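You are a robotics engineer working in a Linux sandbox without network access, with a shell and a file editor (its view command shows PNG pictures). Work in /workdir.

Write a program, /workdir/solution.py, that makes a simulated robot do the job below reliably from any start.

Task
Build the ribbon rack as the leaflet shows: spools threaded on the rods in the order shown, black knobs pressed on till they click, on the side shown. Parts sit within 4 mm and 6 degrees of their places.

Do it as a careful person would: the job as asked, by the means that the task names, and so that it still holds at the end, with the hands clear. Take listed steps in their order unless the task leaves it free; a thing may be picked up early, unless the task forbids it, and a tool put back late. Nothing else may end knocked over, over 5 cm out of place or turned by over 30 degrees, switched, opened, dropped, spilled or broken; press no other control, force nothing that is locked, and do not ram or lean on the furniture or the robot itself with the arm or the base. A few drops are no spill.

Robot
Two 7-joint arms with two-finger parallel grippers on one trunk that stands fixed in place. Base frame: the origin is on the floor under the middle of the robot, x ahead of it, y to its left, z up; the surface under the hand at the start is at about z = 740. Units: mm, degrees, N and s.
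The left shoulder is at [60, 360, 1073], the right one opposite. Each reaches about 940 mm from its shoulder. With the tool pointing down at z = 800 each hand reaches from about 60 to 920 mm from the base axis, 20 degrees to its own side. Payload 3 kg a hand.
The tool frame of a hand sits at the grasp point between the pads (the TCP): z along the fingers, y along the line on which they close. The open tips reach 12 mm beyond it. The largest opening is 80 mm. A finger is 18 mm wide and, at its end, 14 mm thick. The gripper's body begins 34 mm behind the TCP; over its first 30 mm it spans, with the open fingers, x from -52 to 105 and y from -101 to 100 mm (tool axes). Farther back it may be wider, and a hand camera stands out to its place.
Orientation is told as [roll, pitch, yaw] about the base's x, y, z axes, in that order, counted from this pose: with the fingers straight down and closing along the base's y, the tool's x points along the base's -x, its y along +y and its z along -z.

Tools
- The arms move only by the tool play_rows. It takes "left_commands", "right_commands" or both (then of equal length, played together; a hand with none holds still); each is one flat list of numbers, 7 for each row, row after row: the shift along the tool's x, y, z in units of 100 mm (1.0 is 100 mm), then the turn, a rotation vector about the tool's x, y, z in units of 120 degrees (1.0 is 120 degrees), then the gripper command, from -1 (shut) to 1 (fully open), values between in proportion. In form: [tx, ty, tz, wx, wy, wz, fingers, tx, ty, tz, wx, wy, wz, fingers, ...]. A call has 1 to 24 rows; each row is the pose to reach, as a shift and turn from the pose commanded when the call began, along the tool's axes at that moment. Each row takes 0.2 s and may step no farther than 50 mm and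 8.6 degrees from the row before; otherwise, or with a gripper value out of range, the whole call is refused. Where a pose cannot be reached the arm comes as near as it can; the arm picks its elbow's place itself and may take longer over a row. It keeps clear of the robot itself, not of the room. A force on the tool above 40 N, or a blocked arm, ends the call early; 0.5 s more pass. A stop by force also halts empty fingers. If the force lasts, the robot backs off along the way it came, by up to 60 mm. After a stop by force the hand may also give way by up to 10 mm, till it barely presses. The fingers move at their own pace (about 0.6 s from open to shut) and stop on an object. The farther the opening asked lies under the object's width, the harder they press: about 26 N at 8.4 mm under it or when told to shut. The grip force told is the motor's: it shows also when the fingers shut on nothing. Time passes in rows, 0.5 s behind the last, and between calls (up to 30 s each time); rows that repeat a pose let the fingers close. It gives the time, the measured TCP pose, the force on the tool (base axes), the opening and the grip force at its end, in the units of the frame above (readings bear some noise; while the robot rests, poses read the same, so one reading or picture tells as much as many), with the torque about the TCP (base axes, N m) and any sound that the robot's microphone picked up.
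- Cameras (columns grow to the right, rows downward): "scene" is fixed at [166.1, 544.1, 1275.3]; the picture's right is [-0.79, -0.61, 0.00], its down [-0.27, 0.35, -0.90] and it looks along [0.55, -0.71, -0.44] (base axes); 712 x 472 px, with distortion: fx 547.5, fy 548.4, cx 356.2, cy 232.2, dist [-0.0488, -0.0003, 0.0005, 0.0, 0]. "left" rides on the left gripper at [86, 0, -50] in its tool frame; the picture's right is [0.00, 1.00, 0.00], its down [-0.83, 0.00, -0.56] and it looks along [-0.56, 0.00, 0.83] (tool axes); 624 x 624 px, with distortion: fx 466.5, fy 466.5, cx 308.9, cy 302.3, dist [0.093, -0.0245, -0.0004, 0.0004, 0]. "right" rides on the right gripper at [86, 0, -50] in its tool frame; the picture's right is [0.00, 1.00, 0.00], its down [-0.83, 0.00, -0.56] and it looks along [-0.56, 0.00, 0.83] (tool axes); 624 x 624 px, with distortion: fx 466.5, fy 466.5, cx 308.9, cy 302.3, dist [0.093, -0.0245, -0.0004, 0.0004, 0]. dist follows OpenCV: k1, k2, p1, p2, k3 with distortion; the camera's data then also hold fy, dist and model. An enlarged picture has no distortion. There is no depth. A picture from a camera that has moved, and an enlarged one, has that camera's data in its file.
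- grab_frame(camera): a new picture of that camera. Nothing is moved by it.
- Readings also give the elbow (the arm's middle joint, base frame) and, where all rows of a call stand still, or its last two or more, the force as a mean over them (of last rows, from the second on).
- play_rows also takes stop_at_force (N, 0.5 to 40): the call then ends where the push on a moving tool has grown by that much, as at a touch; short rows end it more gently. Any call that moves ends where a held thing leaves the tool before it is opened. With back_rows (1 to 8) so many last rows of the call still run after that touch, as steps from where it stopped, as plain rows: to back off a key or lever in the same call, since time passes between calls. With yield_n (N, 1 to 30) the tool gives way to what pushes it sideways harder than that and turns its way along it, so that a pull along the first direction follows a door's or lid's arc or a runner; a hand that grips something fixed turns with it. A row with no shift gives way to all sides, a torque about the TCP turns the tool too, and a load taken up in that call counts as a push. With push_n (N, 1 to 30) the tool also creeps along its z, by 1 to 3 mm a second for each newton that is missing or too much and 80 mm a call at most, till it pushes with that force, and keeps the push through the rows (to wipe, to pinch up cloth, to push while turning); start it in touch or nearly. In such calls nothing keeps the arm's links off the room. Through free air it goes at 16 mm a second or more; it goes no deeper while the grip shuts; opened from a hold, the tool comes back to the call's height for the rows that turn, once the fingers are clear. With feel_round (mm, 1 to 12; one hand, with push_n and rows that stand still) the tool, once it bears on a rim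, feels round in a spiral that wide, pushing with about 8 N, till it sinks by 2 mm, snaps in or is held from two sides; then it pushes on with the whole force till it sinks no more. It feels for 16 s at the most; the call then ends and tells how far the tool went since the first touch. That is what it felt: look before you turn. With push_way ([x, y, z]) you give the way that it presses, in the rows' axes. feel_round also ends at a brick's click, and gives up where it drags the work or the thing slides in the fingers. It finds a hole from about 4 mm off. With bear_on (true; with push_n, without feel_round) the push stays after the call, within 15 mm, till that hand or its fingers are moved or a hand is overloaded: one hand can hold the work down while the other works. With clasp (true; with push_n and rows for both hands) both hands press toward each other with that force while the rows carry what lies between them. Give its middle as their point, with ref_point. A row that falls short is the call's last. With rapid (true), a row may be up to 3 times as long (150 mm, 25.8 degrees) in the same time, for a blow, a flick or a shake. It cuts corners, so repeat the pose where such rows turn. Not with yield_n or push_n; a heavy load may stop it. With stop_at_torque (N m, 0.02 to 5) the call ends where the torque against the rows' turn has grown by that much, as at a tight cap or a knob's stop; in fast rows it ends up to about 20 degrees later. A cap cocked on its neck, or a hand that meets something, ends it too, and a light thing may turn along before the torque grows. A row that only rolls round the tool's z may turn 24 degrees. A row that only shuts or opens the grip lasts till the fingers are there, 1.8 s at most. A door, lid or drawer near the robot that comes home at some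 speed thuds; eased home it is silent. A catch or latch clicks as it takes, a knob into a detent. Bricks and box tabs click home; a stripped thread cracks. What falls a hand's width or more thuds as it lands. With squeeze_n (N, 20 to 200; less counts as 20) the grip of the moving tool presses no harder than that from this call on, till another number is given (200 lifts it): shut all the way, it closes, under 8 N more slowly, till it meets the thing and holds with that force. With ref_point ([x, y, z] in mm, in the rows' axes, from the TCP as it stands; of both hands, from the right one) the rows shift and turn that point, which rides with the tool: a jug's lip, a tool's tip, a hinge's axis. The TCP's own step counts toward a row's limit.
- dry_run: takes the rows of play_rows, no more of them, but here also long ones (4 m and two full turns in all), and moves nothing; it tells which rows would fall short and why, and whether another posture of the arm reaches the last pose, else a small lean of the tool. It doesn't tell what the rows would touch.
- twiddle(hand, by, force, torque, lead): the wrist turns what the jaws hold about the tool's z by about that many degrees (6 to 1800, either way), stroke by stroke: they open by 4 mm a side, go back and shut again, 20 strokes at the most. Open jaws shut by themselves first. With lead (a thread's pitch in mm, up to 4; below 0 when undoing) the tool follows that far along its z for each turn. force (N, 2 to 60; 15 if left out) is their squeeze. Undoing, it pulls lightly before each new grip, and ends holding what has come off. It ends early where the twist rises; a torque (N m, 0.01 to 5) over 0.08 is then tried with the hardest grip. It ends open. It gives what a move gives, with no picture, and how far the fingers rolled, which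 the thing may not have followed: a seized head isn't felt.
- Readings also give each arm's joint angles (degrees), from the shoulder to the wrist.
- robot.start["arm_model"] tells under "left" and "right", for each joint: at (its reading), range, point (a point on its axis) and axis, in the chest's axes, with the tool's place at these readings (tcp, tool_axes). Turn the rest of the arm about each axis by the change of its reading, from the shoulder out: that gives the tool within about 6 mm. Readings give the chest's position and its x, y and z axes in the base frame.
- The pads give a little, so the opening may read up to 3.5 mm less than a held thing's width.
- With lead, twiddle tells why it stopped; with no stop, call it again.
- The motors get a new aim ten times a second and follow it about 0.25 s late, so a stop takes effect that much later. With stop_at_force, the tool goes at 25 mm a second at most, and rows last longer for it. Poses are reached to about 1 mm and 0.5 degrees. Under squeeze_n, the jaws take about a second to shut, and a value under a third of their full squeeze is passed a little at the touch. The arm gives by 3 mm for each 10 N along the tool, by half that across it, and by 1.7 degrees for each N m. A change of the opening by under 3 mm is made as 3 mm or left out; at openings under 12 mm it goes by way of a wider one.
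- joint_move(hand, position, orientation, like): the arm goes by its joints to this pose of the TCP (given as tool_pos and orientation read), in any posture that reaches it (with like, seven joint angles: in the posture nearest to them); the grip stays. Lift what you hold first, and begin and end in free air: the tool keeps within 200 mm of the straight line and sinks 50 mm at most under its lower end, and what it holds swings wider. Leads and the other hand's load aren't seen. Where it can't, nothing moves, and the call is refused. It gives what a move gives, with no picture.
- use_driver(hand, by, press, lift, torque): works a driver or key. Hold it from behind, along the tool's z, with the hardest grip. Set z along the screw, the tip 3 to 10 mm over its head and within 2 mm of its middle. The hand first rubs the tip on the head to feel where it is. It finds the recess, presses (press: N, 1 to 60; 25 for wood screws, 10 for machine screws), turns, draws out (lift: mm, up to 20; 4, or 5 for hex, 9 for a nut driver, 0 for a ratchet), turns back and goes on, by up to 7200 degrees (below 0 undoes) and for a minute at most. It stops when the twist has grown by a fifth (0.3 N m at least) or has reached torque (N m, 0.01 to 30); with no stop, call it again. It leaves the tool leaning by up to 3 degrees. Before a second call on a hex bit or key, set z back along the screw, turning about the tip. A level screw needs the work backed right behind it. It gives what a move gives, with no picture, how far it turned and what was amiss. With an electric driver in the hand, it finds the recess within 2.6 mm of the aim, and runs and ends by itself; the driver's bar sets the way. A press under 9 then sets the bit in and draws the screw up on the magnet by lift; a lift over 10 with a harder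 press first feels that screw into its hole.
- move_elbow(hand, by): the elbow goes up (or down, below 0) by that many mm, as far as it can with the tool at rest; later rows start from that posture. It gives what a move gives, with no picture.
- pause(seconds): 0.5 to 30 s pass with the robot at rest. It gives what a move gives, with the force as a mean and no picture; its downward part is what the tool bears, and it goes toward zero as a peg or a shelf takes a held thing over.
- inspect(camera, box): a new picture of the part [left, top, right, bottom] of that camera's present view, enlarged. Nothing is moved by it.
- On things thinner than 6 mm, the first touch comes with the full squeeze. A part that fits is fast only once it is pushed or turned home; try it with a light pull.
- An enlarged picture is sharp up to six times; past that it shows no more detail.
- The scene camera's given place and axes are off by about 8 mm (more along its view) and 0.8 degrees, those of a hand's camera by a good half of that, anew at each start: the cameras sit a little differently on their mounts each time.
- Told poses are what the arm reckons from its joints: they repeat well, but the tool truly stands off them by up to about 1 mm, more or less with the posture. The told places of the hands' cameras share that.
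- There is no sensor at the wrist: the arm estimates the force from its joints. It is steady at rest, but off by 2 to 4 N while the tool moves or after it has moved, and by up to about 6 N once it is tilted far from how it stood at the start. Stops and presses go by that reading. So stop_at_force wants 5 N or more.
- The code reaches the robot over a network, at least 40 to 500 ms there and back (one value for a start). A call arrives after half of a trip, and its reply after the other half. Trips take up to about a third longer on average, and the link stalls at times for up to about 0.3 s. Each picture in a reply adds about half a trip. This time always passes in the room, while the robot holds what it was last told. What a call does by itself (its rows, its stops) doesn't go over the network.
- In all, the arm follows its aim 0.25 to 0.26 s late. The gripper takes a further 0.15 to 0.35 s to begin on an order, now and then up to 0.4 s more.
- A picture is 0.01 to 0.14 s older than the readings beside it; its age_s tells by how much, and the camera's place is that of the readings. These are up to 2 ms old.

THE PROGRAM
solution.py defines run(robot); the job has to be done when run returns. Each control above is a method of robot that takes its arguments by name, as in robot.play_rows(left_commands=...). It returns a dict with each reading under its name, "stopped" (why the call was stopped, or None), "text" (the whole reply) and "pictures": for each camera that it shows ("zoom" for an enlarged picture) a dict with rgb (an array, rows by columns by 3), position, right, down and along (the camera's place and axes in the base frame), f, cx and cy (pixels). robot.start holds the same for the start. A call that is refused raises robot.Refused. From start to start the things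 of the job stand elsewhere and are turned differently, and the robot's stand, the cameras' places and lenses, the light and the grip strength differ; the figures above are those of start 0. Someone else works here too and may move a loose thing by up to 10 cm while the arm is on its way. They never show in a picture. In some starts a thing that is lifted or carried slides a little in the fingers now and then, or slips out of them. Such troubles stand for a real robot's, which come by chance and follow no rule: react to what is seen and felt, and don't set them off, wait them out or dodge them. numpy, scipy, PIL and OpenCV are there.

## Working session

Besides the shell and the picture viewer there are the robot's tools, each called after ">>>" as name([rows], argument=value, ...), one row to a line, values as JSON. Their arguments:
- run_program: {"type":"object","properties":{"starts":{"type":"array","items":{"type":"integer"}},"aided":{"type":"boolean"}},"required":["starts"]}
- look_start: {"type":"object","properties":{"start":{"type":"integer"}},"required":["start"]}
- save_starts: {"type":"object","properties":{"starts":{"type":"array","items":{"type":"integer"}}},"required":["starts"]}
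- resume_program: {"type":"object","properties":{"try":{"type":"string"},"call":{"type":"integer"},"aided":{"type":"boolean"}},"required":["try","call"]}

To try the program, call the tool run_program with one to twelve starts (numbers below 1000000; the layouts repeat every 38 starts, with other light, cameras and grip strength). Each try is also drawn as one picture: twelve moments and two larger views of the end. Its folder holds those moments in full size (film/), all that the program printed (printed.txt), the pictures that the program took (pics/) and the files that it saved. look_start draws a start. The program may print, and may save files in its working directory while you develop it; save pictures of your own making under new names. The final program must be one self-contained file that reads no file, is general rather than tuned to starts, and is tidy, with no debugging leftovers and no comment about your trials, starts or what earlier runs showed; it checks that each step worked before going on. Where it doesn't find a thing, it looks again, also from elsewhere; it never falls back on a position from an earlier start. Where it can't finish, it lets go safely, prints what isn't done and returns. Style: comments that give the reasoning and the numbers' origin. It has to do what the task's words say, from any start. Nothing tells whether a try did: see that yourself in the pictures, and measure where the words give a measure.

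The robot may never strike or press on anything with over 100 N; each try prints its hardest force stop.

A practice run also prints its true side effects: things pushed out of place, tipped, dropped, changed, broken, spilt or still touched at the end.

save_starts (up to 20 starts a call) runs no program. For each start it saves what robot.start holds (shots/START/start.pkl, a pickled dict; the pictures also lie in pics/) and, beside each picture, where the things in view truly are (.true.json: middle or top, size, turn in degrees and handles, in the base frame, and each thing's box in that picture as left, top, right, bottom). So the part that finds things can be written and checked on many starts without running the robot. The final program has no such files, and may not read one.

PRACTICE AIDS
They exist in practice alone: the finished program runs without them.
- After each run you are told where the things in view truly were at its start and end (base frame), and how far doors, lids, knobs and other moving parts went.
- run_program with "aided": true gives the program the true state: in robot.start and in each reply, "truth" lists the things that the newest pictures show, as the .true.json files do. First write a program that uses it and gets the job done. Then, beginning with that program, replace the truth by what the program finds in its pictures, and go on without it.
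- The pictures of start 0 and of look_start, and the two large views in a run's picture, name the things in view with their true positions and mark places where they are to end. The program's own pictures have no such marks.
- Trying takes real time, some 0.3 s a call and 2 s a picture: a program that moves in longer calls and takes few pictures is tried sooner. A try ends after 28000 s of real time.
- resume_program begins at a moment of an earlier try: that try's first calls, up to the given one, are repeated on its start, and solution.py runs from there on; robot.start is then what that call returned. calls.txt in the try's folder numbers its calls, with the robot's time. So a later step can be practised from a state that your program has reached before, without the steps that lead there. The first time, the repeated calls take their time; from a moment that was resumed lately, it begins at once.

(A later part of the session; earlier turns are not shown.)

```bash
cd /workdir && sed -n 1,300p src/p7*
```

```text
# --------------------------------------------------------------------------
# Grips
# --------------------------------------------------------------------------

AWKWARD = 7.5       # a grip's cost; plain ones cost under 4, those at the edge of reach up to 7


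@dataclass(eq=False)
class Grip:
    cost: float
    tool: np.ndarray      # the hand's pose in the part's frame
    opening: float
    width: float          # the part's, between the pads

    @property
    def for_letting_go(self):
        """The fingers need to open less when they begin on the part."""
        return replace(self, opening=min(self.opening, self.width + 7))


def reaching_down(x, tips, yaw, lean):
    """The hand over (x, 0), with its fingertips' lowest corner at this height."""
    depth = 12 * np.cos(np.radians(lean)) + 9 * abs(np.sin(np.radians(lean)))
    return hand_pose((x, 0, tips + depth), yaw, lean)


def side_grips():
    """On solid wood with the palm clear of the tall end, best over the centre of gravity.

    A side that lies on its face can only be taken across its low end, from foot to shoulder.
    """
    grips = [Grip(cost + abs(lean) / 15, hand_pose(point, 0, lean), 34, 12)
             for cost, point in ((0, (13, 0, 93)), (4, (49, 0, 101)))
             for lean in (0, 10, 20, -10, -20, -30)]
    for (cost, x, width), roll, yaw, lean, tips in itertools.product(
            ((0, -19, 69.3), (2, -45, 66)), (90, -90), (0, 180), (0, 20, -20, 40, -40), (2, 5)):
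        tool = shift(z=width / 2) @ turn('x', roll) @ reaching_down(x, tips - 6, yaw, lean)
        grips.append(Grip(AWKWARD + cost + abs(lean) / 20 + tips / 2, tool, OPEN, width))
    return grips


def rail_grips():
    """Best taken toward its end under the camera, which then shows whether it has slid.

    The fingertips stay 2 mm above the mat.  The other grips only serve to get a rail out of
    a tight place (by its top edge, near an end, with the hand keeled over) or when it has toppled.
    """
    grips = []
    for x, lean, keel, (opening, tips) in itertools.product(
            (-12, 0, -28, 15, 30, -45, 45, -70, 70), (0, 14, 26, -15, -30, -42), (0, 12, -12),
            ((28, 2), (20, 2), (24, 14.2))):
        makeshift = (tips > 2) + (keel != 0) + (abs(x) > 30)
        cost = abs(lean) / 20 + abs(x + 12) / 20 + 3 * (x > 0) + (opening < 26)
        tips += abs(keel) / 12 * (1.5 + opening / 10)
        if not (keel and lean not in (0, -30)):
            tool = shift(z=tips) @ turn('x', keel) @ reaching_down(x, 0, 0, lean)
            grips.append(Grip(cost + AWKWARD * makeshift, tool, opening, 12))
    for (roll, width, height), x, lean, spare in itertools.product(
            ((90, 20, 12), (-90, 20, 12), (180, 12, 20)), (45, -45, 0, 72, -72),
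            (0, 20, -20, -40), (16, 8)):
        tool = shift(z=10) @ turn('x', roll) @ reaching_down(x, 2 - height / 2, 0, lean)
        cost = AWKWARD + abs(lean) / 20 + abs(abs(x) - 45) / 15 + (spare < 10)
        grips.append(Grip(cost, tool, width + spare, width))
    return grips


def spool_grips():
    """Across the rim, the fingertips 2.5 mm above its lower face.

    The steep leans turn a spool that has landed on its edge flat again.
    """
    return [Grip(abs(lean) / 25 + (opening < 70) + 3 * (abs(lean) > 30),
                 reaching_down(0, 2.5 - SPOOL_HEIGHT / 2, 90, lean), opening, 2 * SPOOL_RADIUS)
            for lean in (0, 12, 22, -15, -30, -45, -60, -75) for opening in (74, 65)]


def knob_grips():
    """Across the head, as deep as the ground allows, from any angle to the knob's axis.

    A lying knob has to be turned upright; at 50 degrees both ends of the way share that turn.
    A grip on its two ends only serves to get it out of a tight place.
    """
    grips = [Grip(abs(abs(angle) - 50) / 40 + (angle < 0) + (opening < 36) + (depth - 2.5) / 8,
                  shift(z=8) @ turn('z', 90) @ turn('y', -angle) @ shift(z=-depth), opening, 24)
             for angle in range(-170, 181, 10) for opening in (40, 32) for depth in (2.5, 4.5, 6.5)]
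    for yaw, lean, tips in itertools.product((0, 180), (0, 20, -20, -40), (-9, -3)):
        tool = shift(z=KNOB_LENGTH / 2) @ turn('x', 90) @ reaching_down(0, tips, yaw, lean)
        grips.append(Grip(AWKWARD + abs(lean) / 20 + (tips > -9), tool, 42, KNOB_LENGTH))
    return grips


def rod_grips():
    """Across the spools near the middle; held by an end, a loaded rod droops out of the pads.

    Best with a pad on two spools, which keeps the rod from tilting in their holes.
    """
    return [Grip(cost + abs(abs(lean) - 90) / 20 + (lean > 0) + depth / 4 + (opening < 70),
                 hand_pose((0, 0, z), 90, lean) @ shift(z=-depth), opening, 2 * SPOOL_RADIUS)
            for cost, z in ((0, 92), (0.3, 72), (2.5, 112), (2.5, 52))
            for lean in (-90, -75, -60, -105, 90, 75, 105) for depth in (1, 5)
            for opening in (72, 65)]


GRIPS = {kind: sorted(grips(), key=lambda grip: grip.cost) for kind, grips in (
    ('side', side_grips), ('rail', rail_grips), ('spool', spool_grips), ('knob', knob_grips),
    ('loaded rod', rod_grips))}
ROLLS = {'knob': (0, 15, -15), 'spool': (0, 20, -20), 'loaded rod': (0, 20, -20, 35, -35, 48, -48)}


def likenesses(kind, at):
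    """The poses that a part at this one cannot be told from, each with a cost for gripping so.

    Grips on round parts close along x, so on a lying part x is best kept level.
    """
    if kind in BOARDS:
        return [(0, at)] if kind == 'side' else [(0, at), (0, at @ turn('z', 180))]
    axis = at[:3, 2]
    if abs(axis[2]) > 0.7:
        axes = [-axis if kind == 'spool' and axis[2] < 0 else axis]
        spins = [(0, spin) for spin in range(0, 360, 15)]
    else:
        axes = [axis, -axis] if kind == 'spool' else [axis]
        spins = [(abs(roll) / 30, roll + half) for roll in ROLLS[kind] for half in (0, 180)]
    return [(cost, axis_pose(at[:3, 3], axis) @ turn('z', spin))
            for cost, spin in spins for axis in axes]


# --------------------------------------------------------------------------
# Choosing a grip
# --------------------------------------------------------------------------

HOVER = 75.0        # this far back from a grip, the camera looks right at it
CLOSE = 40.0        # and from here the fingertips are still above the parts that lie flat
LIFT = 35.0         # clears a stand, a holder and the parts that lie flat

# How an arm gets to a part and away with it: its posture drawn back along the fingers, its
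# posture with the part lifted, and the shift that lifts it.
Station = namedtuple('Station', 'cost back above lift')
Choice = namedtuple('Choice', 'cost part at arm grip station', defaults=[None] * 5)


def hand_gap(tool, end, opening, things):
    """The hand's least gap to the things, up to 15 mm, on the straight way from a grip."""
    gap = 15.0
    for share in (0, 0.2, 0.4, 0.7, 1):
        if gap > 0:
            gap = min(gap, hand_clearance(blend(tool, end, share), opening, things))
    return gap


def fingers_gap(tool, opening, things):
    """The same for the way along the fingers."""
    return hand_gap(tool, tool @ shift(z=-HOVER), opening, things)


class Grasping(Stock):
    """Finds the grips that serve at both ends of a part's way."""

    def __init__(self, robot):
        super().__init__(robot)
        self.failed = []      # the tool's poses in the grips that went wrong

    def above_ground(self, *but):
        return [thing for thing in self.things(*but) if thing.kind not in GROUND]

    def station(self, arm, part, at, grip, rise, extra=(), other_joints=None):
        """Can the arm grip the part at this pose, coming along the fingers, and lift it?"""
        tool, around = at @ grip.tool, self.above_ground(part) + [*extra]
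        ground = [thing for thing in self.furniture if thing.kind in GROUND]
        itself = Thing(part.kind, at)
        if tool[2, 2] > 0.3 or hand_clearance(tool, grip.opening, ground + [itself]) < 1.2:
            return None
        postures = list(arm.choices(tool, arm.joints, 3))
        gap_in = fingers_gap(tool, grip.opening, around) if postures else 0
        if gap_in < 2:
            return None
        lifts = [shift(z=rise)]
        # Under the ledge, or at the edge of reach, a free part may yet come out along the fingers.
        slanting = tool[:3, 2] * rise / min(tool[2, 2], -0.5)
        if all(clearance(itself.skin + share * slanting, 0, around) > 2 for share in (0, 0.5, 1)):
            lifts.append(shift(*slanting))
        other_joints = arm.partner.parked if other_joints is None else other_joints
        for detour, lift in enumerate(lifts):
            gap = min(gap_in, hand_gap(tool, lift @ tool, grip.width, around))
            for joints in postures if gap > 2 else ():
                way = [joints] + [arm.follow(joints, end)
                                  for end in (tool @ shift(z=-HOVER), lift @ tool)]
                if all(q is not None and self.arm_gap(arm, q, ground + around, other_joints) > 8
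                       for q in way):
                    cost = np.mean([arm.awkwardness(q) for q in way]) + 3 * (1 - gap / 15) ** 2
                    return Station(cost + detour + self.mistrust(tool), *way[1:], lift)
        return None

    def mistrust(self, tool):
        """A grip like one that has failed costs more, so that another is tried."""
        changes = [untwist(inv(tool) @ failed) for failed in self.failed]
        return 2.5 * sum(np.abs(change).max() < 20 for change in changes)

    def best_station(self, arm, part, grip, places, rise, limit=np.inf, extra=()):
        """The easiest of some places (cost, pose) for a part so held, if any is under the limit."""
        best = Choice(limit)
        for cost, at in sorted(((cost + more, at) for cost, place in places
                                for more, at in likenesses(part.kind, place)),
                               key=lambda place: place[0]):
            station = cost < best.cost - 0.3 and self.station(arm, part, at, grip, rise, extra)
            if station and cost + station.cost < best.cost:
                best = Choice(cost + station.cost, part, at, arm, grip, station)
        return best if best.arm else Choice(np.inf)

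    def placing(self, part, places, rise):
        """A function that tells what it costs an arm to bring the part there with a grip."""
        return functools.cache(lambda arm, grip: self.best_station(
            arm, part, grip.for_letting_go, places, rise).cost)

    def best_grip(self, part, onward, extra=()):
        """The easiest way to take the part, given the cost of going on with each grip."""
        best = Choice(np.inf)
        for grip, arm in itertools.product(GRIPS[part.kind], self.arms):
            taking = self.best_station(arm, part, grip, [(grip.cost, part.at)], LIFT, best.cost,
                                       extra)
            if taking.arm and taking.cost + onward(arm, grip) < best.cost:
                best = taking._replace(cost=taking.cost + onward(arm, grip))
        return best

    def counter_grips(self, part, arm, grip, placing):
        """How the other hand could take a board so held and place it, as (grip, likeness)."""
        for other, (_, like) in itertools.product(GRIPS[part.kind], likenesses(part.kind, shift())):
            tool = like @ other.tool
            if (other.cost < AWKWARD
                    and fingers_gap(tool, other.opening, hand_things(grip.tool, grip.width)) > 5
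                    and fingers_gap(grip.tool, grip.opening, hand_things(tool, other.width)) > 5
                    and placing(arm.partner, other) < np.inf):
                yield other, like

    def best_meeting(self, giver, placing):
        """Where in mid-air a board is best passed on: the giver's posture, the taker's choice.

        The choice's pose counts from the board's own, which may yet change a little.
        """
        part, taker, things = giver.held, giver.partner, self.things()
        grips = list(itertools.islice(self.counter_grips(part, giver, giver.grip, placing), 5))
        posture, best = None, Choice(np.inf)
        # Low and beside the rack is best, in case it falls again.
        for (cost, y, z), yaw, roll in itertools.product(
                ((0, 230, 130), (0, -230, 130), (1, 200, 210), (1, -200, 210), (3, 0, 250)),
                range(0, 360, 30), range(0, 360, 45)):
            at = (self.mat.at @ flat_pose(-130, y, z, yaw) @ turn('x', roll)
                  @ shift(*-middle_of(part.kind)))
            tool = at @ inv(part.place)
            for joints in giver.choices(tool, giver.joints, 2) if tool[2, 2] < 0.2 else ():
                own = cost + giver.awkwardness(joints)
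                if (own > best.cost or self.gap_at(giver, joints, things) < 15
                        or giver.follow(joints, tool @ shift(z=-HOVER)) is None):
                    continue
                for grip, like in grips:
                    station = self.station(taker, part, at @ like, grip, 0,
                                           hand_things(tool, giver.gap), joints)
                    total = own + grip.cost + placing(taker, grip) + (station or Choice(np.inf)).cost
                    if total < best.cost:
                        posture, best = joints, Choice(total, part, like, taker, grip, station)
        return posture, best

    def free_places(self, part, keep_out=()):
        """Where the part could lie on the mat, as (cost, pose), roomy places first."""
        around, places = self.above_ground(part) + [*keep_out], []
        # One hand cannot turn a board over, so it stays the way up that it is or was taken.
        up = -inv(part.place)[:3, 2] if part.carrier in self.arms else part.at[2, :3]
        roll = 90 * round(heading(up[:0:-1]) / 90) if part.kind in BOARDS else 0
        yaws = {'spool': [0], 'rail': range(0, 360, 30)}.get(part.kind, range(0, 360, 45))
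        for x, y in itertools.product(range(-190, 60, 26), range(-338, 339, 26)):
            p = carry(self.mat.at, (x, y, 0))
            for yaw in yaws if clearance(p[None] + [0, 0, 10], 0, around) > 25 else ():
                at = resting(part.kind, p, yaw, roll)
                points = carry(at, SKINS[part.kind][::3])
                gap = clearance(points, 0, around, 60)
                outermost = points[[*points[:, :2].argmin(0), *points[:, :2].argmax(0)]]
                if gap > 10 and all(self.level_at(point) == MAT_Z for point in outermost):
                    places.append((4 * (1 - gap / 60) + np.linalg.norm(p - part.middle) / 300, at))
        return sorted(places, key=lambda place: place[0])


# --------------------------------------------------------------------------
# Picking up and putting down
# --------------------------------------------------------------------------

TOUCH = 10.0        # N; well over what the arm's force reading errs by while it moves
TRIES = 8


class Handling(Grasping):
    """Carries parts without losing track of how they lie in the fingers."""

    def approach(self, choice):
        """Bring the opened fingers before the part."""
        arm, opening = choice.arm, choice.grip.opening
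        choice.part.at = choice.at
        if arm.gap > opening + 3:
            arm.set_fingers(opening)
        self.travel(arm, choice.station.back)
        if arm.gap < opening - 3:
```

```bash
cd /workdir && sed -n 301,600p src/p7*
```

```text
            arm.set_fingers(opening)

    def advance(self, arm, part, tool, short=0.0):
        """Move the fingers up to so far short of a grip, feeling for anything in their way."""
        goal = tool @ shift(z=-short)
        if (arm.play(goal, step=25, stop_at_force=TOUCH, rest=1)
                or np.linalg.norm(arm.tool[:3, 3] - goal[:3, 3]) > 3):
            self.give_up(arm, tool, f'the fingers met something on their way to the {part.name}')

    def give_up(self, arm, tool, why):
        self.failed.append(tool)
        arm.glide(tool @ shift(z=-HOVER), step=15)
        raise Trouble(why)

    def shut_on(self, arm, part, grip):
        arm.set_fingers(0)
        # The pads give, so the opening reads up to 3.5 mm under the width.
        if not -4.5 < arm.gap - grip.width < 1.5:
            arm.set_fingers(grip.opening)
            self.give_up(arm, arm.aim, f'the fingers did not shut squarely on the {part.name}')
        part.join(arm)
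        arm.held, arm.grip, arm.held_gap = part, grip, arm.gap

    def pick(self, choice):
        """Take a part and lift it."""
        _, part, _, arm, grip, station = choice
        log('pick', part.name, arm.side, 'cost', round(choice.cost, 1), untwist(grip.tool).round(), grip.opening, 'tool z', (choice.at @ grip.tool)[:3, 2].round(2), 't', arm.reading['t'])  #DBG
        self.park(arm.partner)
        part.haunts['taken from'] = part.at
        self.approach(choice)
        # Someone may move things at any time, so look on arrival and again just short of the part.
        for short, doubt in ((CLOSE, 1.0), (0, 0.4)):
            view, planned = arm.look(), part.at @ grip.tool
            if not self.confirm(part, view, doubt * np.array(SPREADS[part.kind])):
                self.failed.append(planned)
                self.lose(part)
                self.take_stock(view)
                raise Trouble(f'the {part.name} is not where it was')
            self.take_stock(view, part)
            tool = part.at @ grip.tool
            if (np.abs(untwist(inv(planned) @ tool)).max() > 10
                    or fingers_gap(tool, grip.opening, self.above_ground(part)) < 0.5):
                raise Trouble(f'the {part.name} does not lie as it seemed to')
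            self.advance(arm, part, tool, short)
        self.shut_on(arm, part, grip)
        arm.glide(station.lift @ arm.aim, step=12)
        self.check_hold(arm, arm.look())

    def hand_over(self, giver, placing):
        """Pass a board to the other hand, which can then stand it upright."""
        posture, choice = self.best_meeting(giver, placing)
        _, part, like, taker, grip, _ = choice
        if taker is None:
            raise Trouble(f'the {giver.held.name} cannot be passed to the other hand')
        log('hand over', part.name, 'cost', round(choice.cost, 1), untwist(grip.tool).round(), 'at', giver.links(posture)[0][:3, 2:].T.round(2).tolist())  #DBG
        self.travel(giver, posture)
        self.check_hold(giver, giver.look())
        self.approach(choice._replace(at=part.at @ like))
        self.advance(taker, part, part.at @ grip.tool)
        self.shut_on(taker, part, grip)
        self.let_go(giver)
        self.check_hold(taker, taker.look())
        self.park(giver)
        return taker

    def find(self, parts, home):
        """Those of the parts whose places are known, after looking for the others."""
        for part in parts:
            part.haunts['bound for'] = home
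            if part in self.astray:
                self.seek(part)
        if all(part in self.astray for part in parts):
            raise Trouble(f'the {parts[0].name} is nowhere to be seen')
        return [part for part in parts if part in self.parts]

    def fetch(self, parts, places, rise):
        """Get one of the parts into a hand that can take it to one of the places."""
        placings = {part: self.placing(part, places, rise) for part in parts}

        def worth(part):
            def onward(arm, grip):
                cost = placings[part](arm, grip)
                if cost == np.inf and part.kind in BOARDS:
                    if any(self.counter_grips(part, arm, grip, placings[part])):
                        return 2 * AWKWARD
                return cost
            return self.best_grip(part, onward)

        for arm in self.arms:
            if arm.held and arm.held not in parts:
                self.lay_down(arm)
        if not any(arm.held for arm in self.arms):
            self.pick(self.choose(parts, worth))
        arm = next(arm for arm in self.arms if arm.held)
        if arm.held.kind in BOARDS and placings[arm.held](arm, arm.grip) == np.inf:
            return self.hand_over(arm, placings[arm.held])
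        return arm

    def choose(self, parts, worth):
        """The best grip.  An awkward one is a risk too, so first make room if that helps much."""
        for last in (False, False, False, True):
            choices = {part: worth(part) for part in parts if part in self.parts}
            order = sorted(choices, key=lambda part: choices[part].cost)
            best = choices[order[0]] if order else Choice(np.inf)
            log('costs', [round(float(c.cost), 2) for c in choices.values()])  #DBG
            if last or best.cost < AWKWARD or not any(
                    self.make_room(part, worth, best.cost - 3) for part in order):
                break
        if best.arm is None:
            raise Trouble(f'no grip takes the {parts[0].name} to its place')
        return best

    def make_room(self, part, worth, limit):
        """Move the part, or a neighbour, so that its worth (a cost) gets under the limit."""
        if part.kind in SMALL_PARTS and self.move_aside(part, worth, limit):
            return True
        stuck = self.best_grip(part, lambda arm, grip: 0).arm is None
        for other in self.things(part):
            if (other.kind in SMALL_PARTS and not other.carrier
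                    and clearance(other.skin, 0, [part], 100) < 100):
                self.parts.remove(other)
                helps = (worth(part).cost < limit
                         or stuck and self.best_grip(part, lambda arm, grip: 0).arm)
                self.parts.append(other)
                if helps and self.move_aside(other, keep_out=[Thing('elbow room', part.at)]):
                    return True
        return False

    def move_aside(self, part, worth=None, limit=np.inf, keep_out=()):
        """Lay the part down elsewhere, if that brings its worth under the limit."""
        before, places = part.at, []
        for cost, part.at in self.free_places(part, keep_out)[:60]:
            later = worth(part).cost if worth else 0
            places += [(cost + later, part.at)] if later < limit else []
            if len(places) == 10:
                break
        part.at = before
        choice = self.best_grip(part, self.placing(part, places, LIFT))
        log('aside', part.name, len(places), round(choice.cost, 2))  #DBG
        if choice.arm:
            self.pick(choice)
            self.put_down(choice.arm, places)
        return choice.arm is not None

    def put_down(self, arm, places):
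        part, at = arm.held, self.bring(arm, places, LIFT)
        view = arm.look()
        self.check_hold(arm, view)
        self.take_stock(view)
        if not self.best_station(arm, part, arm.present_grip, [(0, at)], LIFT).arm:
            raise Trouble(f'the place for the {part.name} is no longer free')
        self.hold_at(arm, blend(part.at, at, 0.7), step=15, stop_at_force=TOUCH)
        self.hold_at(arm, raised(at, -1.5), step=3, stop_at_force=TOUCH)
        self.let_go(arm)
        part.at = at
        if not self.confirm(part, arm.look()):
            self.lose(part)

    def lay_down(self, arm):
        """Get rid of the held part: at a free place or, failing that, right under the hand."""
        part = arm.held
        places = self.free_places(part)[:40]
        if self.best_station(arm, part, arm.present_grip, places, LIFT).arm:
            self.put_down(arm, places)
        else:
            self.hold_at(arm, raised(part.at, BENCH_Z - part.skin[:, 2].min()), stop_at_force=7)
            self.let_go(arm)
            self.lose(part)

    def hold_at(self, arm, at, **options):
        """Move the held part to this pose; tells whether it met something on the way."""
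        return arm.play(at @ inv(arm.held.place), rest=1, **options)

    def check_hold(self, arm, view):
        """See how the part lies in the fingers now; it may have slid or turned on the pads."""
        part, before = arm.held, arm.held.place
        # The pads leave a part free to slide along the tool's x and z, and to turn about its y.
        spreads = (2, 0.7, 2, 0.5, 2, 0.5), (7, 0.7, 7, 1, 12, 1)
        if part.kind in BOARDS and abs(before[1, 1]) > 0.7:      # edge-on, that does not show
            spreads = [(0.02, 0.7, 0.02, 0.5, 0.02, 0.5)]
        for spread in spreads:
            edges = fit(part, view, [], spread, view.tool)
            log('   hold', part.name, 'support', round(edges.support, 2), 'share', round(edges.share, 2), 'moved', untwist(part.place @ inv(before)).round(2))  #DBG
            if edges.support > 0.5:
                return
            part.place = before

    def tie(self, view):
        """Each arm errs by about 1 mm, so shift a view till it shows the rack where it is known."""
        known = self.base.at
        if self.confirm(self.base, view, (1.5, 1.5, 1.5, 0.2, 0.2, 0.4)):
            view.tool = known @ inv(self.base.at) @ view.tool
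        self.base.at = known
        return view

    def watch(self, arm):
        """Have the other camera look at a held board's face, which shows how far it has slid."""
        part, before = arm.held, arm.held.place
        yaws = [heading(arm.tool[:3, 1]) + half + aside
                for aside in (0, 25, -25, 45, -45) for half in (0, 180)]
        for view in itertools.islice(self.views_of(part.middle, 280, yaws, (55, 45)), 1):
            edges = fit(part, self.tie(view), self.in_the_way(), (4, 0.3, 4, 0.1, 3, 0.1), arm.tool)
            log('   WATCH', part.name, 'support', round(edges.support, 2), 'share', round(edges.share, 2), 'moved', untwist(part.place @ inv(before)).round(2))  #DBG
            if edges.support < LIKELY:
                part.place = before

    def bring(self, arm, places, rise):
        """Carry the held part to above the easiest of the places, and return its pose there."""
        best = self.best_station(arm, arm.held, arm.present_grip, places, rise)
        if best.arm is None:
            raise Trouble(f'as it lies in the fingers, the {arm.held.name} cannot reach its place')
        self.travel(arm, best.station.above)
        return best.at

    def let_go(self, arm):
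        """Open the fingers and draw them back."""
        if arm.held.carrier is arm:
            arm.held.join(None)
        arm.held = None
        arm.set_fingers(arm.grip.for_letting_go.opening)
        arm.glide(arm.aim @ shift(z=-HOVER), step=15)

    def recover(self, lay_down):
        """Get the hands clear after trouble, and find out where a part that fell has gone."""
        fallen = []
        for arm in self.arms:
            arm.wait(1.5)      # lets the fingers shut and a fallen part come to rest
            if arm.has_dropped:
                fallen.append(arm.held)
                self.lose(arm.held)
                arm.held = None
                arm.set_fingers(arm.gap + 12)      # in case a corner of it is still caught
            self.get_clear(arm)
        for part in fallen:
            self.seek(part)
        for arm in self.arms:
            if arm.held and lay_down:
                self.lay_down(arm)

    def persist(self, step, *args):
        """Repeat a step, which checks its own result, till it is done."""
        for attempt in range(TRIES):
            try:
                if attempt:      # a part that has failed twice gets a new grip
                    self.recover(lay_down=attempt % 2 == 0)
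                return step(*args)
            except Trouble as trouble:
                print(f'Trouble: {trouble}.')
                log('TROUBLE', trouble)  #DBG
                last = trouble
        raise last
```

```bash
cd /workdir && cat src/p8* src/dev.py
```

```text
# --------------------------------------------------------------------------
# The leaflet's steps
# --------------------------------------------------------------------------

# How far the rack may stand from where it was last seen, after being worked on.
NUDGED = (1.5, 1.5, 0.4, 0.1, 0.1, 0.5)
# The arms reach all of the rack only with the base's front edge drawn up to the rods' holders,
# which begin at -156 on the mat.
WORKING_EDGE = -152.0
HOME = (3.2, 4.5)      # mm and degrees; the task allows 4 and 6, and a picture errs a little
FIRM = 32.0            # N; push fits take up to 25, and the force reading errs by some
# No finger fits between a rod's spools and the rail beside them, so a rod is let go in or just
# over the mouths of its notches: so far toward the rack's low end, and so high.
ROD_RELEASES = ((0, 12), (2, 17), (4, 21), (6, 26), (7, 31), (8, 36), (8, 41))


class Builder(Handling):
    def build(self, parts, carrier, place, set_in):
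        """Have one of the parts set in at its place, unless one lies there; check the result."""
        home = carrier.at @ place
        parts = self.find([part for part in parts if part.carrier in (None, *self.arms)
                           or part.is_at(home, *HOME)], home)
        there = [part for part in parts
                 if part.carrier not in self.arms and part.is_at(home, *HOME)]
        part = there[0] if there else set_in(parts, carrier, place)
        part.join(None)
        (self.see_in_rack if carrier is self.base else self.see_on_rod)(part, carrier, place)
        part.join(carrier)

    def height_left(self, arm, at):
        """How far the held part is above this pose."""
        return arm.held.at[2, 3] - at[2, 3]

    def sight_rack(self, arm):
        """See the held part and the rack in one picture, so that the arm's errors cancel."""
        view = arm.look()
        self.check_hold(arm, view)
        self.see_rack(view)

    def see_rack(self, view):
        base = self.base
        before = base.at = flat_pose(*base.at[:2, 3], MAT_Z, heading(base.at[:3, 0]))
        if all(self.confirm(base, view, spread) is False for spread in (NUDGED, None)):
            views = itertools.chain([view], self.overviews(self.arms))
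            if not any(self.find_base(view, heading(before[:3, 0])) for view in views):
                raise Trouble('the base is nowhere to be seen')
            if not base.is_at(before, 3, 3):
                raise Trouble('the base has been moved')

    def see_in_rack(self, part, base, place):
        """Look at the rack from aslant, and from more sides while the part's fit is in doubt."""
        turns = (50, -50, 90, -90, 20, -20) if part.kind == 'side' else (0, 45, -45, 90, -90, 20)
        yaws, start = np.add(turns, heading(base.at[:3, 0])), inv(base.at) @ part.at
        views, support = [], 1
        for doubt, view in zip((1.5, 4, 8), self.views_of(part.middle, 230, yaws)):
            (self.tie if views else self.see_rack)(view)
            views.append(view)
            part.at = base.at @ start
            support = joint_support(
                fit_views(part, views, self.in_the_way(), np.repeat([doubt, doubt / 2], 3)))
            log('FIT', part.name, len(views), 'support', round(support, 2), untwist(inv(base.at @ place) @ part.at).round(1), part.is_at(base.at @ place, *HOME), truth_of(view.arm, part.name[-3:]))  #DBG
            if support > FALLEN and part.is_at(base.at @ place, *HOME):
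                return
        part.witnesses = views
        if support <= FALLEN:
            self.lose(part)
        raise Trouble(f'the {part.name} is not seen to have gone home')

    # ---- steps 1 and 2

    def working_pose(self):
        """The base squared to the mat, the way it lies; it looks the same from both ends."""
        yaw = 90 * round(heading((inv(self.mat.at) @ self.base.at)[:3, 0]) / 90)
        return self.mat.at @ flat_pose(WORKING_EDGE + (87 if yaw % 180 else 102), 0, 0, yaw)

    def clear_working_place(self):
        """Move away what lies where the base is to go, or could not be taken beside the rack."""
        goal = self.working_pose()
        swept = [Thing('base', blend(self.base.at, goal, k / 2)) for k in range(3)]
        to_come = swept[-1:] + [Thing('loaded rod', rod.at) for rod in self.rods]
        to_come += [Thing('side', goal @ place) for place in SIDE_PLACES.values()]
        to_come += [Thing('rail', goal @ place) for place in RAIL_PLACES.values()]
        for part in [part for part in self.parts if part.kind in SMALL_PARTS]:
            top = self.rods[0].at @ (KNOB_PLACE if part.kind == 'knob' else shift(z=ROD_LENGTH))
            placing = self.placing(part, [(0, top)], LIFT)

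            def worth(part):
                return self.best_grip(part, placing, to_come)

            if part not in self.parts:
                continue
            if clearance(part.skin, 0, swept) < 22:
                self.move_aside(part, keep_out=swept + to_come)
            elif part.kind != 'rail' and clearance(part.skin, 0, to_come, 120) < 120:
                cost = worth(part).cost
                log('later', part.name, round(cost, 1))  #DBG
                if cost > AWKWARD:
                    self.move_aside(part, worth, cost - 3, swept + to_come)

    def sides_in_order(self):
        """The first side goes into the base where it lies, the second at the working place."""
        slots = self.base.at @ SIDE_PLACES['right'], self.working_pose() @ SIDE_PLACES['left']
        return min(itertools.permutations(self.named('side')), key=lambda sides: sum(
            min(self.best_grip(side, self.placing(side, [(0, slot)], 50)).cost, 4 * AWKWARD)
            + np.linalg.norm(side.middle - slot[:3, 3]) / 200 for side, slot in zip(sides, slots)))

    def set_side(self, sides, base, place):
        """A slot is only 1 mm longer than a side, so set one corner in first and then level it."""
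        arm = self.fetch(sides, [(0, base.at @ place)], 50)
        side = arm.held
        self.bring(arm, [(0, base.at @ place)], 50)
        self.sight_rack(arm)

        def tip(x, z, angle, across=0, step=2):
            corner = base.at @ place @ shift(x - 90, across, z)
            return self.hold_at(arm, corner @ turn('y', -angle) @ shift(x=90), step=step,
                                stop_at_force=TOUCH)

        # The side's foot is tapered and forgives 2.3 mm across the slot.
        for attempt, (inset, across) in enumerate(((6, 0), (10, 0), (10, 3), (10, -3))):
            tip(inset, 22, 3.5, step=20)
            self.sight_rack(arm)
            if attempt == 1:
                self.watch(arm)
            if not (tip(inset, 18, 3.5, across) or tip(inset, 8.5, 3.5, across)):
                tip(3 - inset, 8.5, 3.5, across)      # up to the slot's end
                x = carry(inv(base.at @ place) @ side.at, (-90, 0, 0))[0] + 90
                if not tip(x, 8, 0, across):
                    tip(x, -6, 0, across)
            left = self.height_left(arm, base.at @ place)
            log('SIDE left', inset, across, round(left, 1))  #DBG
            if left < 6:      # on the slot's rim it would stand 14 high
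                break
            arm.glide(raised(arm.tool, 24 - left), step=10)
        else:
            raise Trouble('the side does not go into its slot')
        self.slide_base(arm)
        self.let_go(arm)
        side.at = base.at @ place
        return side

    def slide_base(self, arm):
        """The side in its slot serves as a handle to bring the base to the working place."""
        self.see_rack(arm.look())
        goal, held = self.working_pose(), inv(self.base.at) @ arm.tool
        if not self.base.is_at(goal, 6, 2):
            try:
                arm.play(raised(goal @ held, 1), step=4, turn_step=1.5, rest=1, stop_at_force=20)
            finally:
                self.base.at = arm.tool @ inv(held)
            log('SLIDE', untwist(inv(goal) @ self.base.at).round(1))  #DBG

    # ---- step 3

    def across_sides(self, place):
        """Move a place that spans the rack to suit the sides, which have play in their slots."""
        x, _, z = place[:3, 3]
        ends = [carry(side.place, (x, 0, z - SLOT_FLOOR)) for side in self.named('side')]
        right, left = sorted(ends, key=lambda end: end[1])
        middle = (left + right) / 2
        return flat_pose(*middle[:2], 0, heading(left - right) - 90) @ shift(x=-x) @ place

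    def set_rail(self, rails, base, place):
        arm = self.fetch(rails, [(0, base.at @ place)], 35)
        rail, place = arm.held, inv(base.at) @ self.bring(arm, [(0, base.at @ place)], 35)
        self.sight_rack(arm)
        # The bevels forgive 1.5 mm either way, so steps of 2 miss nothing.
        for attempt, offset in enumerate([(0, 0), (0, 0), (0, 2), (0, -2), (2, 0), (-2, 0)]):
            if attempt < 2:
                self.hold_at(arm, raised(base.at @ place, 19), step=15, stop_at_force=TOUCH)
                self.sight_rack(arm)
            if attempt == 1:
                self.watch(arm)
            seat = base.at @ shift(*offset) @ self.across_sides(place)
            if not self.hold_at(arm, raised(seat, 12), step=10, stop_at_force=TOUCH):
                self.hold_at(arm, raised(seat, -8), step=2, stop_at_force=TOUCH)
            left = self.height_left(arm, seat)
            log('RAIL left', offset, round(left, 1))  #DBG
            if left < 2.5:      # caught on an edge it would stand 6 to 8 high
                break
            arm.glide(raised(arm.tool, 10), step=10)
        else:      # left alone it may yet drop in, or else it shows what is amiss
            self.hold_at(arm, base.at @ self.across_sides(place), step=2, stop_at_force=TOUCH)
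        self.let_go(arm)
        rail.at = base.at @ self.across_sides(place)
        return rail

    # ---- steps 4 and 5

    def lower_onto(self, arm, rod, place, above, below):
        """Lower the held part from above the rod's tip to just under its place on the rod."""
        # The tip's bevel forgives about 1.5 mm, so after a miss feel round on a ring.
        for count, offset in enumerate([(0, 0, 0)] * 2 + list(ring(2.6, 0, 6))):
            if count < 2:
                view = arm.look()
                self.check_hold(arm, view)
                self.confirm(rod, view, (1.5, 1.5, 0.7, 0.4, 0.4, 0.01))
            goal = rod.at @ shift(*offset) @ place
            self.hold_at(arm, raised(goal, above), step=20)
            self.hold_at(arm, raised(goal, -below), step=3, stop_at_force=7)
            left = self.height_left(arm, goal)
            log('ONTO', arm.held.name, np.round(offset, 1), round(left, 1))  #DBG
            if left < 5:
                return
            arm.glide(raised(arm.tool, above + 3 + 10 * (count == 0) - left), step=15)
        raise Trouble(f'the {arm.held.name} does not go on the rod')

    def see_on_rod(self, part, rod, place):
        """Check that a part which was let go has come to lie at its place on the rod."""
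        near = self.nearest_arms(part.middle)[0]
        views = itertools.chain([near.look()], self.views_of(part.middle, 200, (0, 40, -40)))
        for view in itertools.islice(views, 3):
            there = self.confirm(part, view, (1.2, 1.2, 2, 1, 1, 0.01))
            there, part.at = there and part.is_at(rod.at @ place, 5, 10), rod.at @ place
            if there:
                return
        self.lose(part)
        raise Trouble(f'the {part.name} is not on the rod')

    def thread(self, spools, rod, place):
        """Slide a spool down the rod as far as the palm allows, and let it sink from there."""
        low = max(ROD_LENGTH - 32, place[2, 3] + 1)
        clear, places = ROD_LENGTH + 15 - low, [(0, rod.at @ shift(z=low))]
        arm = self.fetch(spools, places, clear + 40)
        spool = arm.held
        self.lower_onto(arm, rod, inv(rod.at) @ self.bring(arm, places, clear + 40), clear, 0)
        self.let_go(arm)
        spool.at = rod.at @ place
        return spool

    def set_knob(self, knobs, rod, place):
        """The socket slides freely over the rod's last 11 mm, but for the very last one."""
        places = [(0, rod.at @ place)]
        arm = self.fetch(knobs, places, 35)
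        knob, place = arm.held, inv(rod.at) @ self.bring(arm, places, 35)
        self.robot.heard.clear()
        self.lower_onto(arm, rod, place, 15, 2)
        self.let_go(arm)
        knob.at = rod.at @ place
        return knob

    def press_knob(self, rod):
        """Push with the shut fingertips, since a knob slides in the grip from about 18 N on."""
        top = carry(rod.at, (0, 0, LOADED_LENGTH))
        poses = [hand_pose(top + (0, 0, 12 + CLOSE), yaw) for yaw in (0, 30, -30, 60, -60)]
        for arm in self.nearest_arms(top):
            if not self.has_clicked() and self.go_to(arm, poses):
                arm.set_fingers(0)
                above = arm.aim
                arm.glide(above @ shift(z=CLOSE - 4), step=20, stop_at_force=TOUCH)
                # The arm gives by 3 mm for each 10 N.
                arm.play(above @ shift(z=CLOSE + 14), step=1, stop_at_force=FIRM)
                log('PRESS', arm.tool[2, 3] - 12 - top[2], arm.reading[arm.side + '_force'], self.robot.heard)  #DBG
                arm.glide(above, step=20)
                break
        if not self.has_clicked():
            raise Trouble('the knob has not clicked')
        # From here on rod, spools and knob are one part.
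        self.parts = [part for part in self.parts if part.carrier is not rod]
        rod.kind = rod.name = 'loaded rod'

    def has_clicked(self):
        return any(word in sound for sound in self.robot.heard for word in ('snap', 'click'))

    def lay_rod(self, rods, base, place):
        places = [((up - 12) / 8, base.at @ shift(-forward, 0, up) @ place)
                  for forward, up in ROD_RELEASES]
        arm = self.fetch(rods, places, 75)
        rod, release = arm.held, inv(base.at) @ self.bring(arm, places, 75)
        lift = rod.at[:3, 3] - carry(base.at, release[:3, 3])
        # The flanges' bevels lead the necks into the notches from 3 mm to either side.
        for along in (0, 2.5, -2.5):
            for share in (0.6, 0.3, 0):
                self.sight_rack(arm)
                goal = base.at @ shift(y=along) @ self.across_sides(release)
                if self.hold_at(arm, shift(*share * lift) @ goal, step=8 if share else 3,
                                stop_at_force=7):
                    break
            left = self.height_left(arm, goal)
            log('ROD left', along, round(left, 1), release[:3, 3].round(1), lift.round())  #DBG
            if left < 6:
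                break
            arm.glide(shift(*lift / 2) @ arm.tool, step=10)
        else:
            raise Trouble('the rod has not found its notches')
        self.let_go(arm)
        rod.at = base.at @ self.across_sides(place)
        return rod

    # ---- the whole job

    def steps(self):
        """The steps in the leaflet's order, as (what it is, method, arguments)."""
        # If the base lies crosswise, its right slot is the nearer one.
        frame = [(f'the {which} side', self.build, ([side], self.base, place, self.set_side))
                 for (which, place), side in zip(SIDE_PLACES.items(), self.sides_in_order())]
        frame += [(f'the {which} rail', self.build,
                   (self.named('rail'), self.base, place, self.set_rail))
                  for which, place in RAIL_PLACES.items()]
        steps = [('clearing the base', self.clear_working_place, ()), *frame]
        for (which, colours), rod in zip(SPOOL_ORDER.items(), self.rods):
            for count, colour in enumerate(colours):
                place = shift(z=KNOB_LENGTH + SPOOL_HEIGHT * (count + 0.5))
                steps.append((f'the {colour} spool', self.build,
                              (self.named(colour), rod, place, self.thread)))
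            steps += [(f'setting the {which} knob on', self.build,
                       (self.named('knob'), rod, KNOB_PLACE, self.set_knob)),
                      (f'pressing the {which} knob home', self.press_knob, (rod,)),
                      (f'the {which} rod', self.build,
                       ([rod], self.base, ROD_PLACES[which], self.lay_rod))]
            frame.append(steps[-1])
        # Later work may have disturbed earlier work, so go over the rack once more.
        return steps + [('checking ' + name, *step) for name, *step in frame[:-1]]

    def finish(self):
        """Put down whatever is still held, and take both hands away from the work."""
        self.recover(lay_down=True)
        for arm in self.arms:
            self.park(arm)


def run(robot):
    builder = Builder(robot)
    left_to_do = ['the whole rack']
    try:
        builder.persist(builder.first_look)
        steps = builder.steps()
        left_to_do = [name for name, _, _ in steps]
        builder._order = [steps[k][2][0][0] for k in (1, 2)]; checkpoint(builder, 0)  #DBG
        for _, step, arguments in steps:
            builder.persist(step, *arguments)
            left_to_do.pop(0)
            checkpoint(builder, len(steps) - len(left_to_do))  #DBG
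    except Trouble:
        print('Not done:', ', '.join(left_to_do) + '.')
    try:
        builder.persist(builder.finish)
    except Trouble:
        print('Not done: taking the hands away.')
import pickle as _pk, os as _os, time as _time
np.set_printoptions(precision=2, suppress=True, linewidth=200)
_LOG = [None]
def log(*a):
    if _LOG[0] is None: _LOG[0] = open('log.txt', 'a', buffering=1) if 'runs' in _os.getcwd() else False
    print(*a, file=_LOG[0] or None)
def extras(r):
    ex = {k: v for k, v in r.items() if not k.startswith(('left_', 'right_', 'chest', 'left joints', 'right joints')) and k not in ('t', 'text', 'truth', 'pictures') and v is not None and not k.startswith('stopped in')}
    if 'stopped' in ex: ex['stopped'] = ex['stopped'][:110]
    return ex or ''

def draw(view, matches, scale=1, crop=False):
    from PIL import Image, ImageDraw
    im = np.clip(view.image, 0, 255); im = (im / 255) ** 0.75 * 255
    im = Image.fromarray(im.astype(np.uint8)); im = im.resize((im.width * scale, im.height * scale), Image.BICUBIC); d = ImageDraw.Draw(im)
    allp = []
    for e in matches:
        if not len(e.points): continue
        ok = (e.weights > 0.5) & (np.abs(e.misses) < 1.5)
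        for p, g in zip((e.pixels + 0.5) * scale, ok):
            d.rectangle([p[0] - .7, p[1] - .7, p[0] + .7, p[1] + .7], fill=(0, 255, 0) if g else (255, 0, 255))
        p = (e.pixels.mean(0) + .5) * scale; allp.append(e.pixels * scale)
        d.text(tuple(p), f'{e.thing.name[:6]} {e.support:.2f}', fill=(255, 255, 0), stroke_width=1, stroke_fill=(0, 0, 0), font_size=13)
    if crop and allp:
        P = np.vstack(allp); c = (P.min(0) + P.max(0)) / 2; h = (P.max(0) - P.min(0)).max() / 2 + 20
        im = im.crop((int(c[0] - h), int(c[1] - h), int(c[0] + h), int(c[1] + h)))
    return im

_N = [0]
def save_view(arm, reply):
    _N[0] += 1; _TRUTH[0] = reply.get('truth')
    c = dict(reply['pictures']['zoom']); c['rgb'] = cv2.imencode('.png', np.asarray(c['rgb']))[1]
    c.update(tool=arm.tool, gap=arm.gap, side=arm.side, mount=arm.mount.copy(), truth=reply.get('truth'), call=_PRE[0] + getattr(arm.robot.robot, '_n', 0) - 1,
             reading={k: v for k, v in reply.items() if k not in ('pictures', 'truth')}, held=arm.held and (arm.held.kind, arm.held.name, arm.held.place), partner=(arm.partner.tool, arm.partner.gap))
    _pk.dump(c, open(f'v{_N[0]:03d}.pkl', 'wb'))
    d = untwist(arm.tool @ inv(arm.aim)); log(f'  view v{_N[0]:03d} call', c['call'], 'seen-aim', (arm.tool[:3, 3] - arm.aim[:3, 3]).round(2), d[3:].round(2))
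class FakeArm:
    def __init__(s, side): s.mount = np.zeros(6); s.side = side; s.held = None
    hand = property(lambda s: hand_things(s.tool, s.gap))
def load_view(f, arms=None):
    c = _pk.load(open(f, 'rb')); c['rgb'] = cv2.imdecode(c['rgb'], 1)
    arm = FakeArm(c['side']) if arms is None else arms.setdefault(c['side'], FakeArm(c['side']))
    if arms is None: arm.mount = c['mount']
    arm.tool, arm.gap = c['tool'], c['gap']
    arm.partner = FakeArm('x'); arm.partner.tool, arm.partner.gap = c.get('partner', (shift(z=3000), 80))
    v = View(arm, c); v.raw = c
    return v

_PRE = [0]
def checkpoint(w, name):
    link = w.robot; n = w.ncalls = _PRE[0] + link.robot._n - 1
    w.robot = None
    for a in w.arms: a.robot = None; a.reading = {k: v for k, v in a.reading.items() if k != 'pictures'}
    _pk.dump(_plain(w), open(f'state_{name}.pkl', 'wb'))
    w.robot = link
    for a in w.arms: a.robot = link
    log('CHECKPOINT', name, 'call', n, 't', max(a.reading['t'] for a in w.arms), 'clock', round(_time.time() - _T0))
_T0 = _time.time()
def _plain(w):
    import io
    class P(_pk.Pickler):
        def persistent_id(s, o):
            return o.__name__ if isinstance(o, type) and o.__name__ in globals() and o.__module__ == __name__ else None
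    b = io.BytesIO(); P(b).dump(w.__dict__); return b.getvalue()
def restore(cls, robot, path, pre=None):
    import io
    class U(_pk.Unpickler):
        def persistent_load(s, n): return globals()[n]
    w = cls.__new__(cls); w.__dict__.update(U(io.BytesIO(_pk.load(open(path, 'rb')))).load()); w.robot = robot = robot and Link(robot)
    _PRE[0] = pre or getattr(w, 'ncalls', 0)
    for a in w.arms:
        a.robot = robot
        if not hasattr(a, 'aim'): a.aim = a.tool
    return w
_TRUTH = [None]
def truth_of(arm, word):
    return [(t['name'][-9:], t['centre'], t['yaw'], t['tilt']) for t in _TRUTH[0] or [] if any(x in t['name'] for x in word.split())]
def go_on(robot, path, first, last=99, pre=None):
    w = restore(Builder, robot, path, pre)
    w.sides_in_order = lambda: w._order
    steps = w.steps(); del w.sides_in_order
    for k, (name, step, args) in enumerate(steps, 1):
        if first < k <= last:
            w.persist(step, *args); checkpoint(w, k)
    return w
```

```bash
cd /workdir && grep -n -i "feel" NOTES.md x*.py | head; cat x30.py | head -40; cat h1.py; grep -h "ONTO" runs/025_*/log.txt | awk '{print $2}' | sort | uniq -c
```

```text
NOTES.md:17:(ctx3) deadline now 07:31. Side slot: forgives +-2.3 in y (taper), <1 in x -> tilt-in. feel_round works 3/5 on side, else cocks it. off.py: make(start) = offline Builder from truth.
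x4.py:15:            arm.play(arm.aim,rest=3,push_n=12,feel_round=4)
x4.py:16:            log('  FEEL left',(arm.tool[:3,3]-T[:3,3]).round(1),truth_of(arm,'base'))

VARS={37:(20,None,0),38:(20,None,90),39:(19,None,50)}
def run(robot):
    DZ,SQ,TURN=VARS[int(_os.path.basename(_os.getcwd())[:3])]; print('variant',DZ,SQ,TURN)
    def show(r, tag):
        print(tag,round(r['t']-496),r['left_finger_gap'],r['left_grasp_force'],r.get('heard'),r['stopped'] and r['stopped'][:80])
        return r['stopped']
    r=robot.start
    def upv(r): return (Rotation.from_euler('xyz', r['left_orientation'], degrees=True).as_matrix()@FINGERS_DOWN[:3,:3]).T@Z_AXIS
    up=upv(r)
    def go(d,g=-1): return robot.play_rows(left_commands=sum(([*(up*k*d/3/100),0,0,0,g] for k in (1,2,3)),[]))
    if DZ: go(DZ,0.8)
    r=robot.play_rows(left_commands=[0]*6+[-1],**({'squeeze_n':SQ} if SQ else {}))
    r=go(100 if TURN else 35)
    if TURN: r=robot.play_rows(left_commands=sum(([0,0,0,0,0,k*TURN/6/120,-1] for k in range(1,7)),[])); up=upv(r)
    if show(r,'lift'): return
    for k in range(14):
        r=robot.play_rows(left_commands=sum(([*(up*0.2*(3-abs(j%6-3))),0,0,0,-1] for j in range(1,25)),[]))
        for j in range(5):
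            if not(r['stopped'] or r.get('heard')): r=robot.play_rows(left_commands=sum(([*(up*0.2*(3-abs(j%6-3))),0,0,0,-1] for j in range(1,25)),[]))
        if r['stopped'] or r.get('heard'): break
    show(r,'end')
    r=robot.grab_frame(camera='scene'); print([(t['name'][-12:],t['centre'],t['tilt']) for t in r.get('truth') or [] if t['centre'][2]>840 and t['centre'][0]<660 and t['centre'][1]>50], r['left_force'], r['left_tool_pos'])
"""index of hold views: (run, view, name, first?, support, moved)"""
import re,glob
def holds(pat):
    for f in sorted(glob.glob(pat+'/log.txt')):
        v=None; first=False; seen=None
        for l in open(f):
            m=re.match(r'  view (v\d+)',l)
            if m: v=m[1]
            if l.startswith('pick'): first=True
            m=re.match(r'   hold (.*) support (\S+) share (\S+) moved \[(.*)\]',l)
            if m and seen!=v:
                seen=v; yield f[:-7]+v+'.pkl',m[1],first,float(m[2]),[float(x) for x in m[4].split()]; first=False
      4 black
      8 blue
      2 green
     20 knob
      2 orange
      4 pink
      4 purple
      2 red
      5 teal
      4 white
      2 yellow
```

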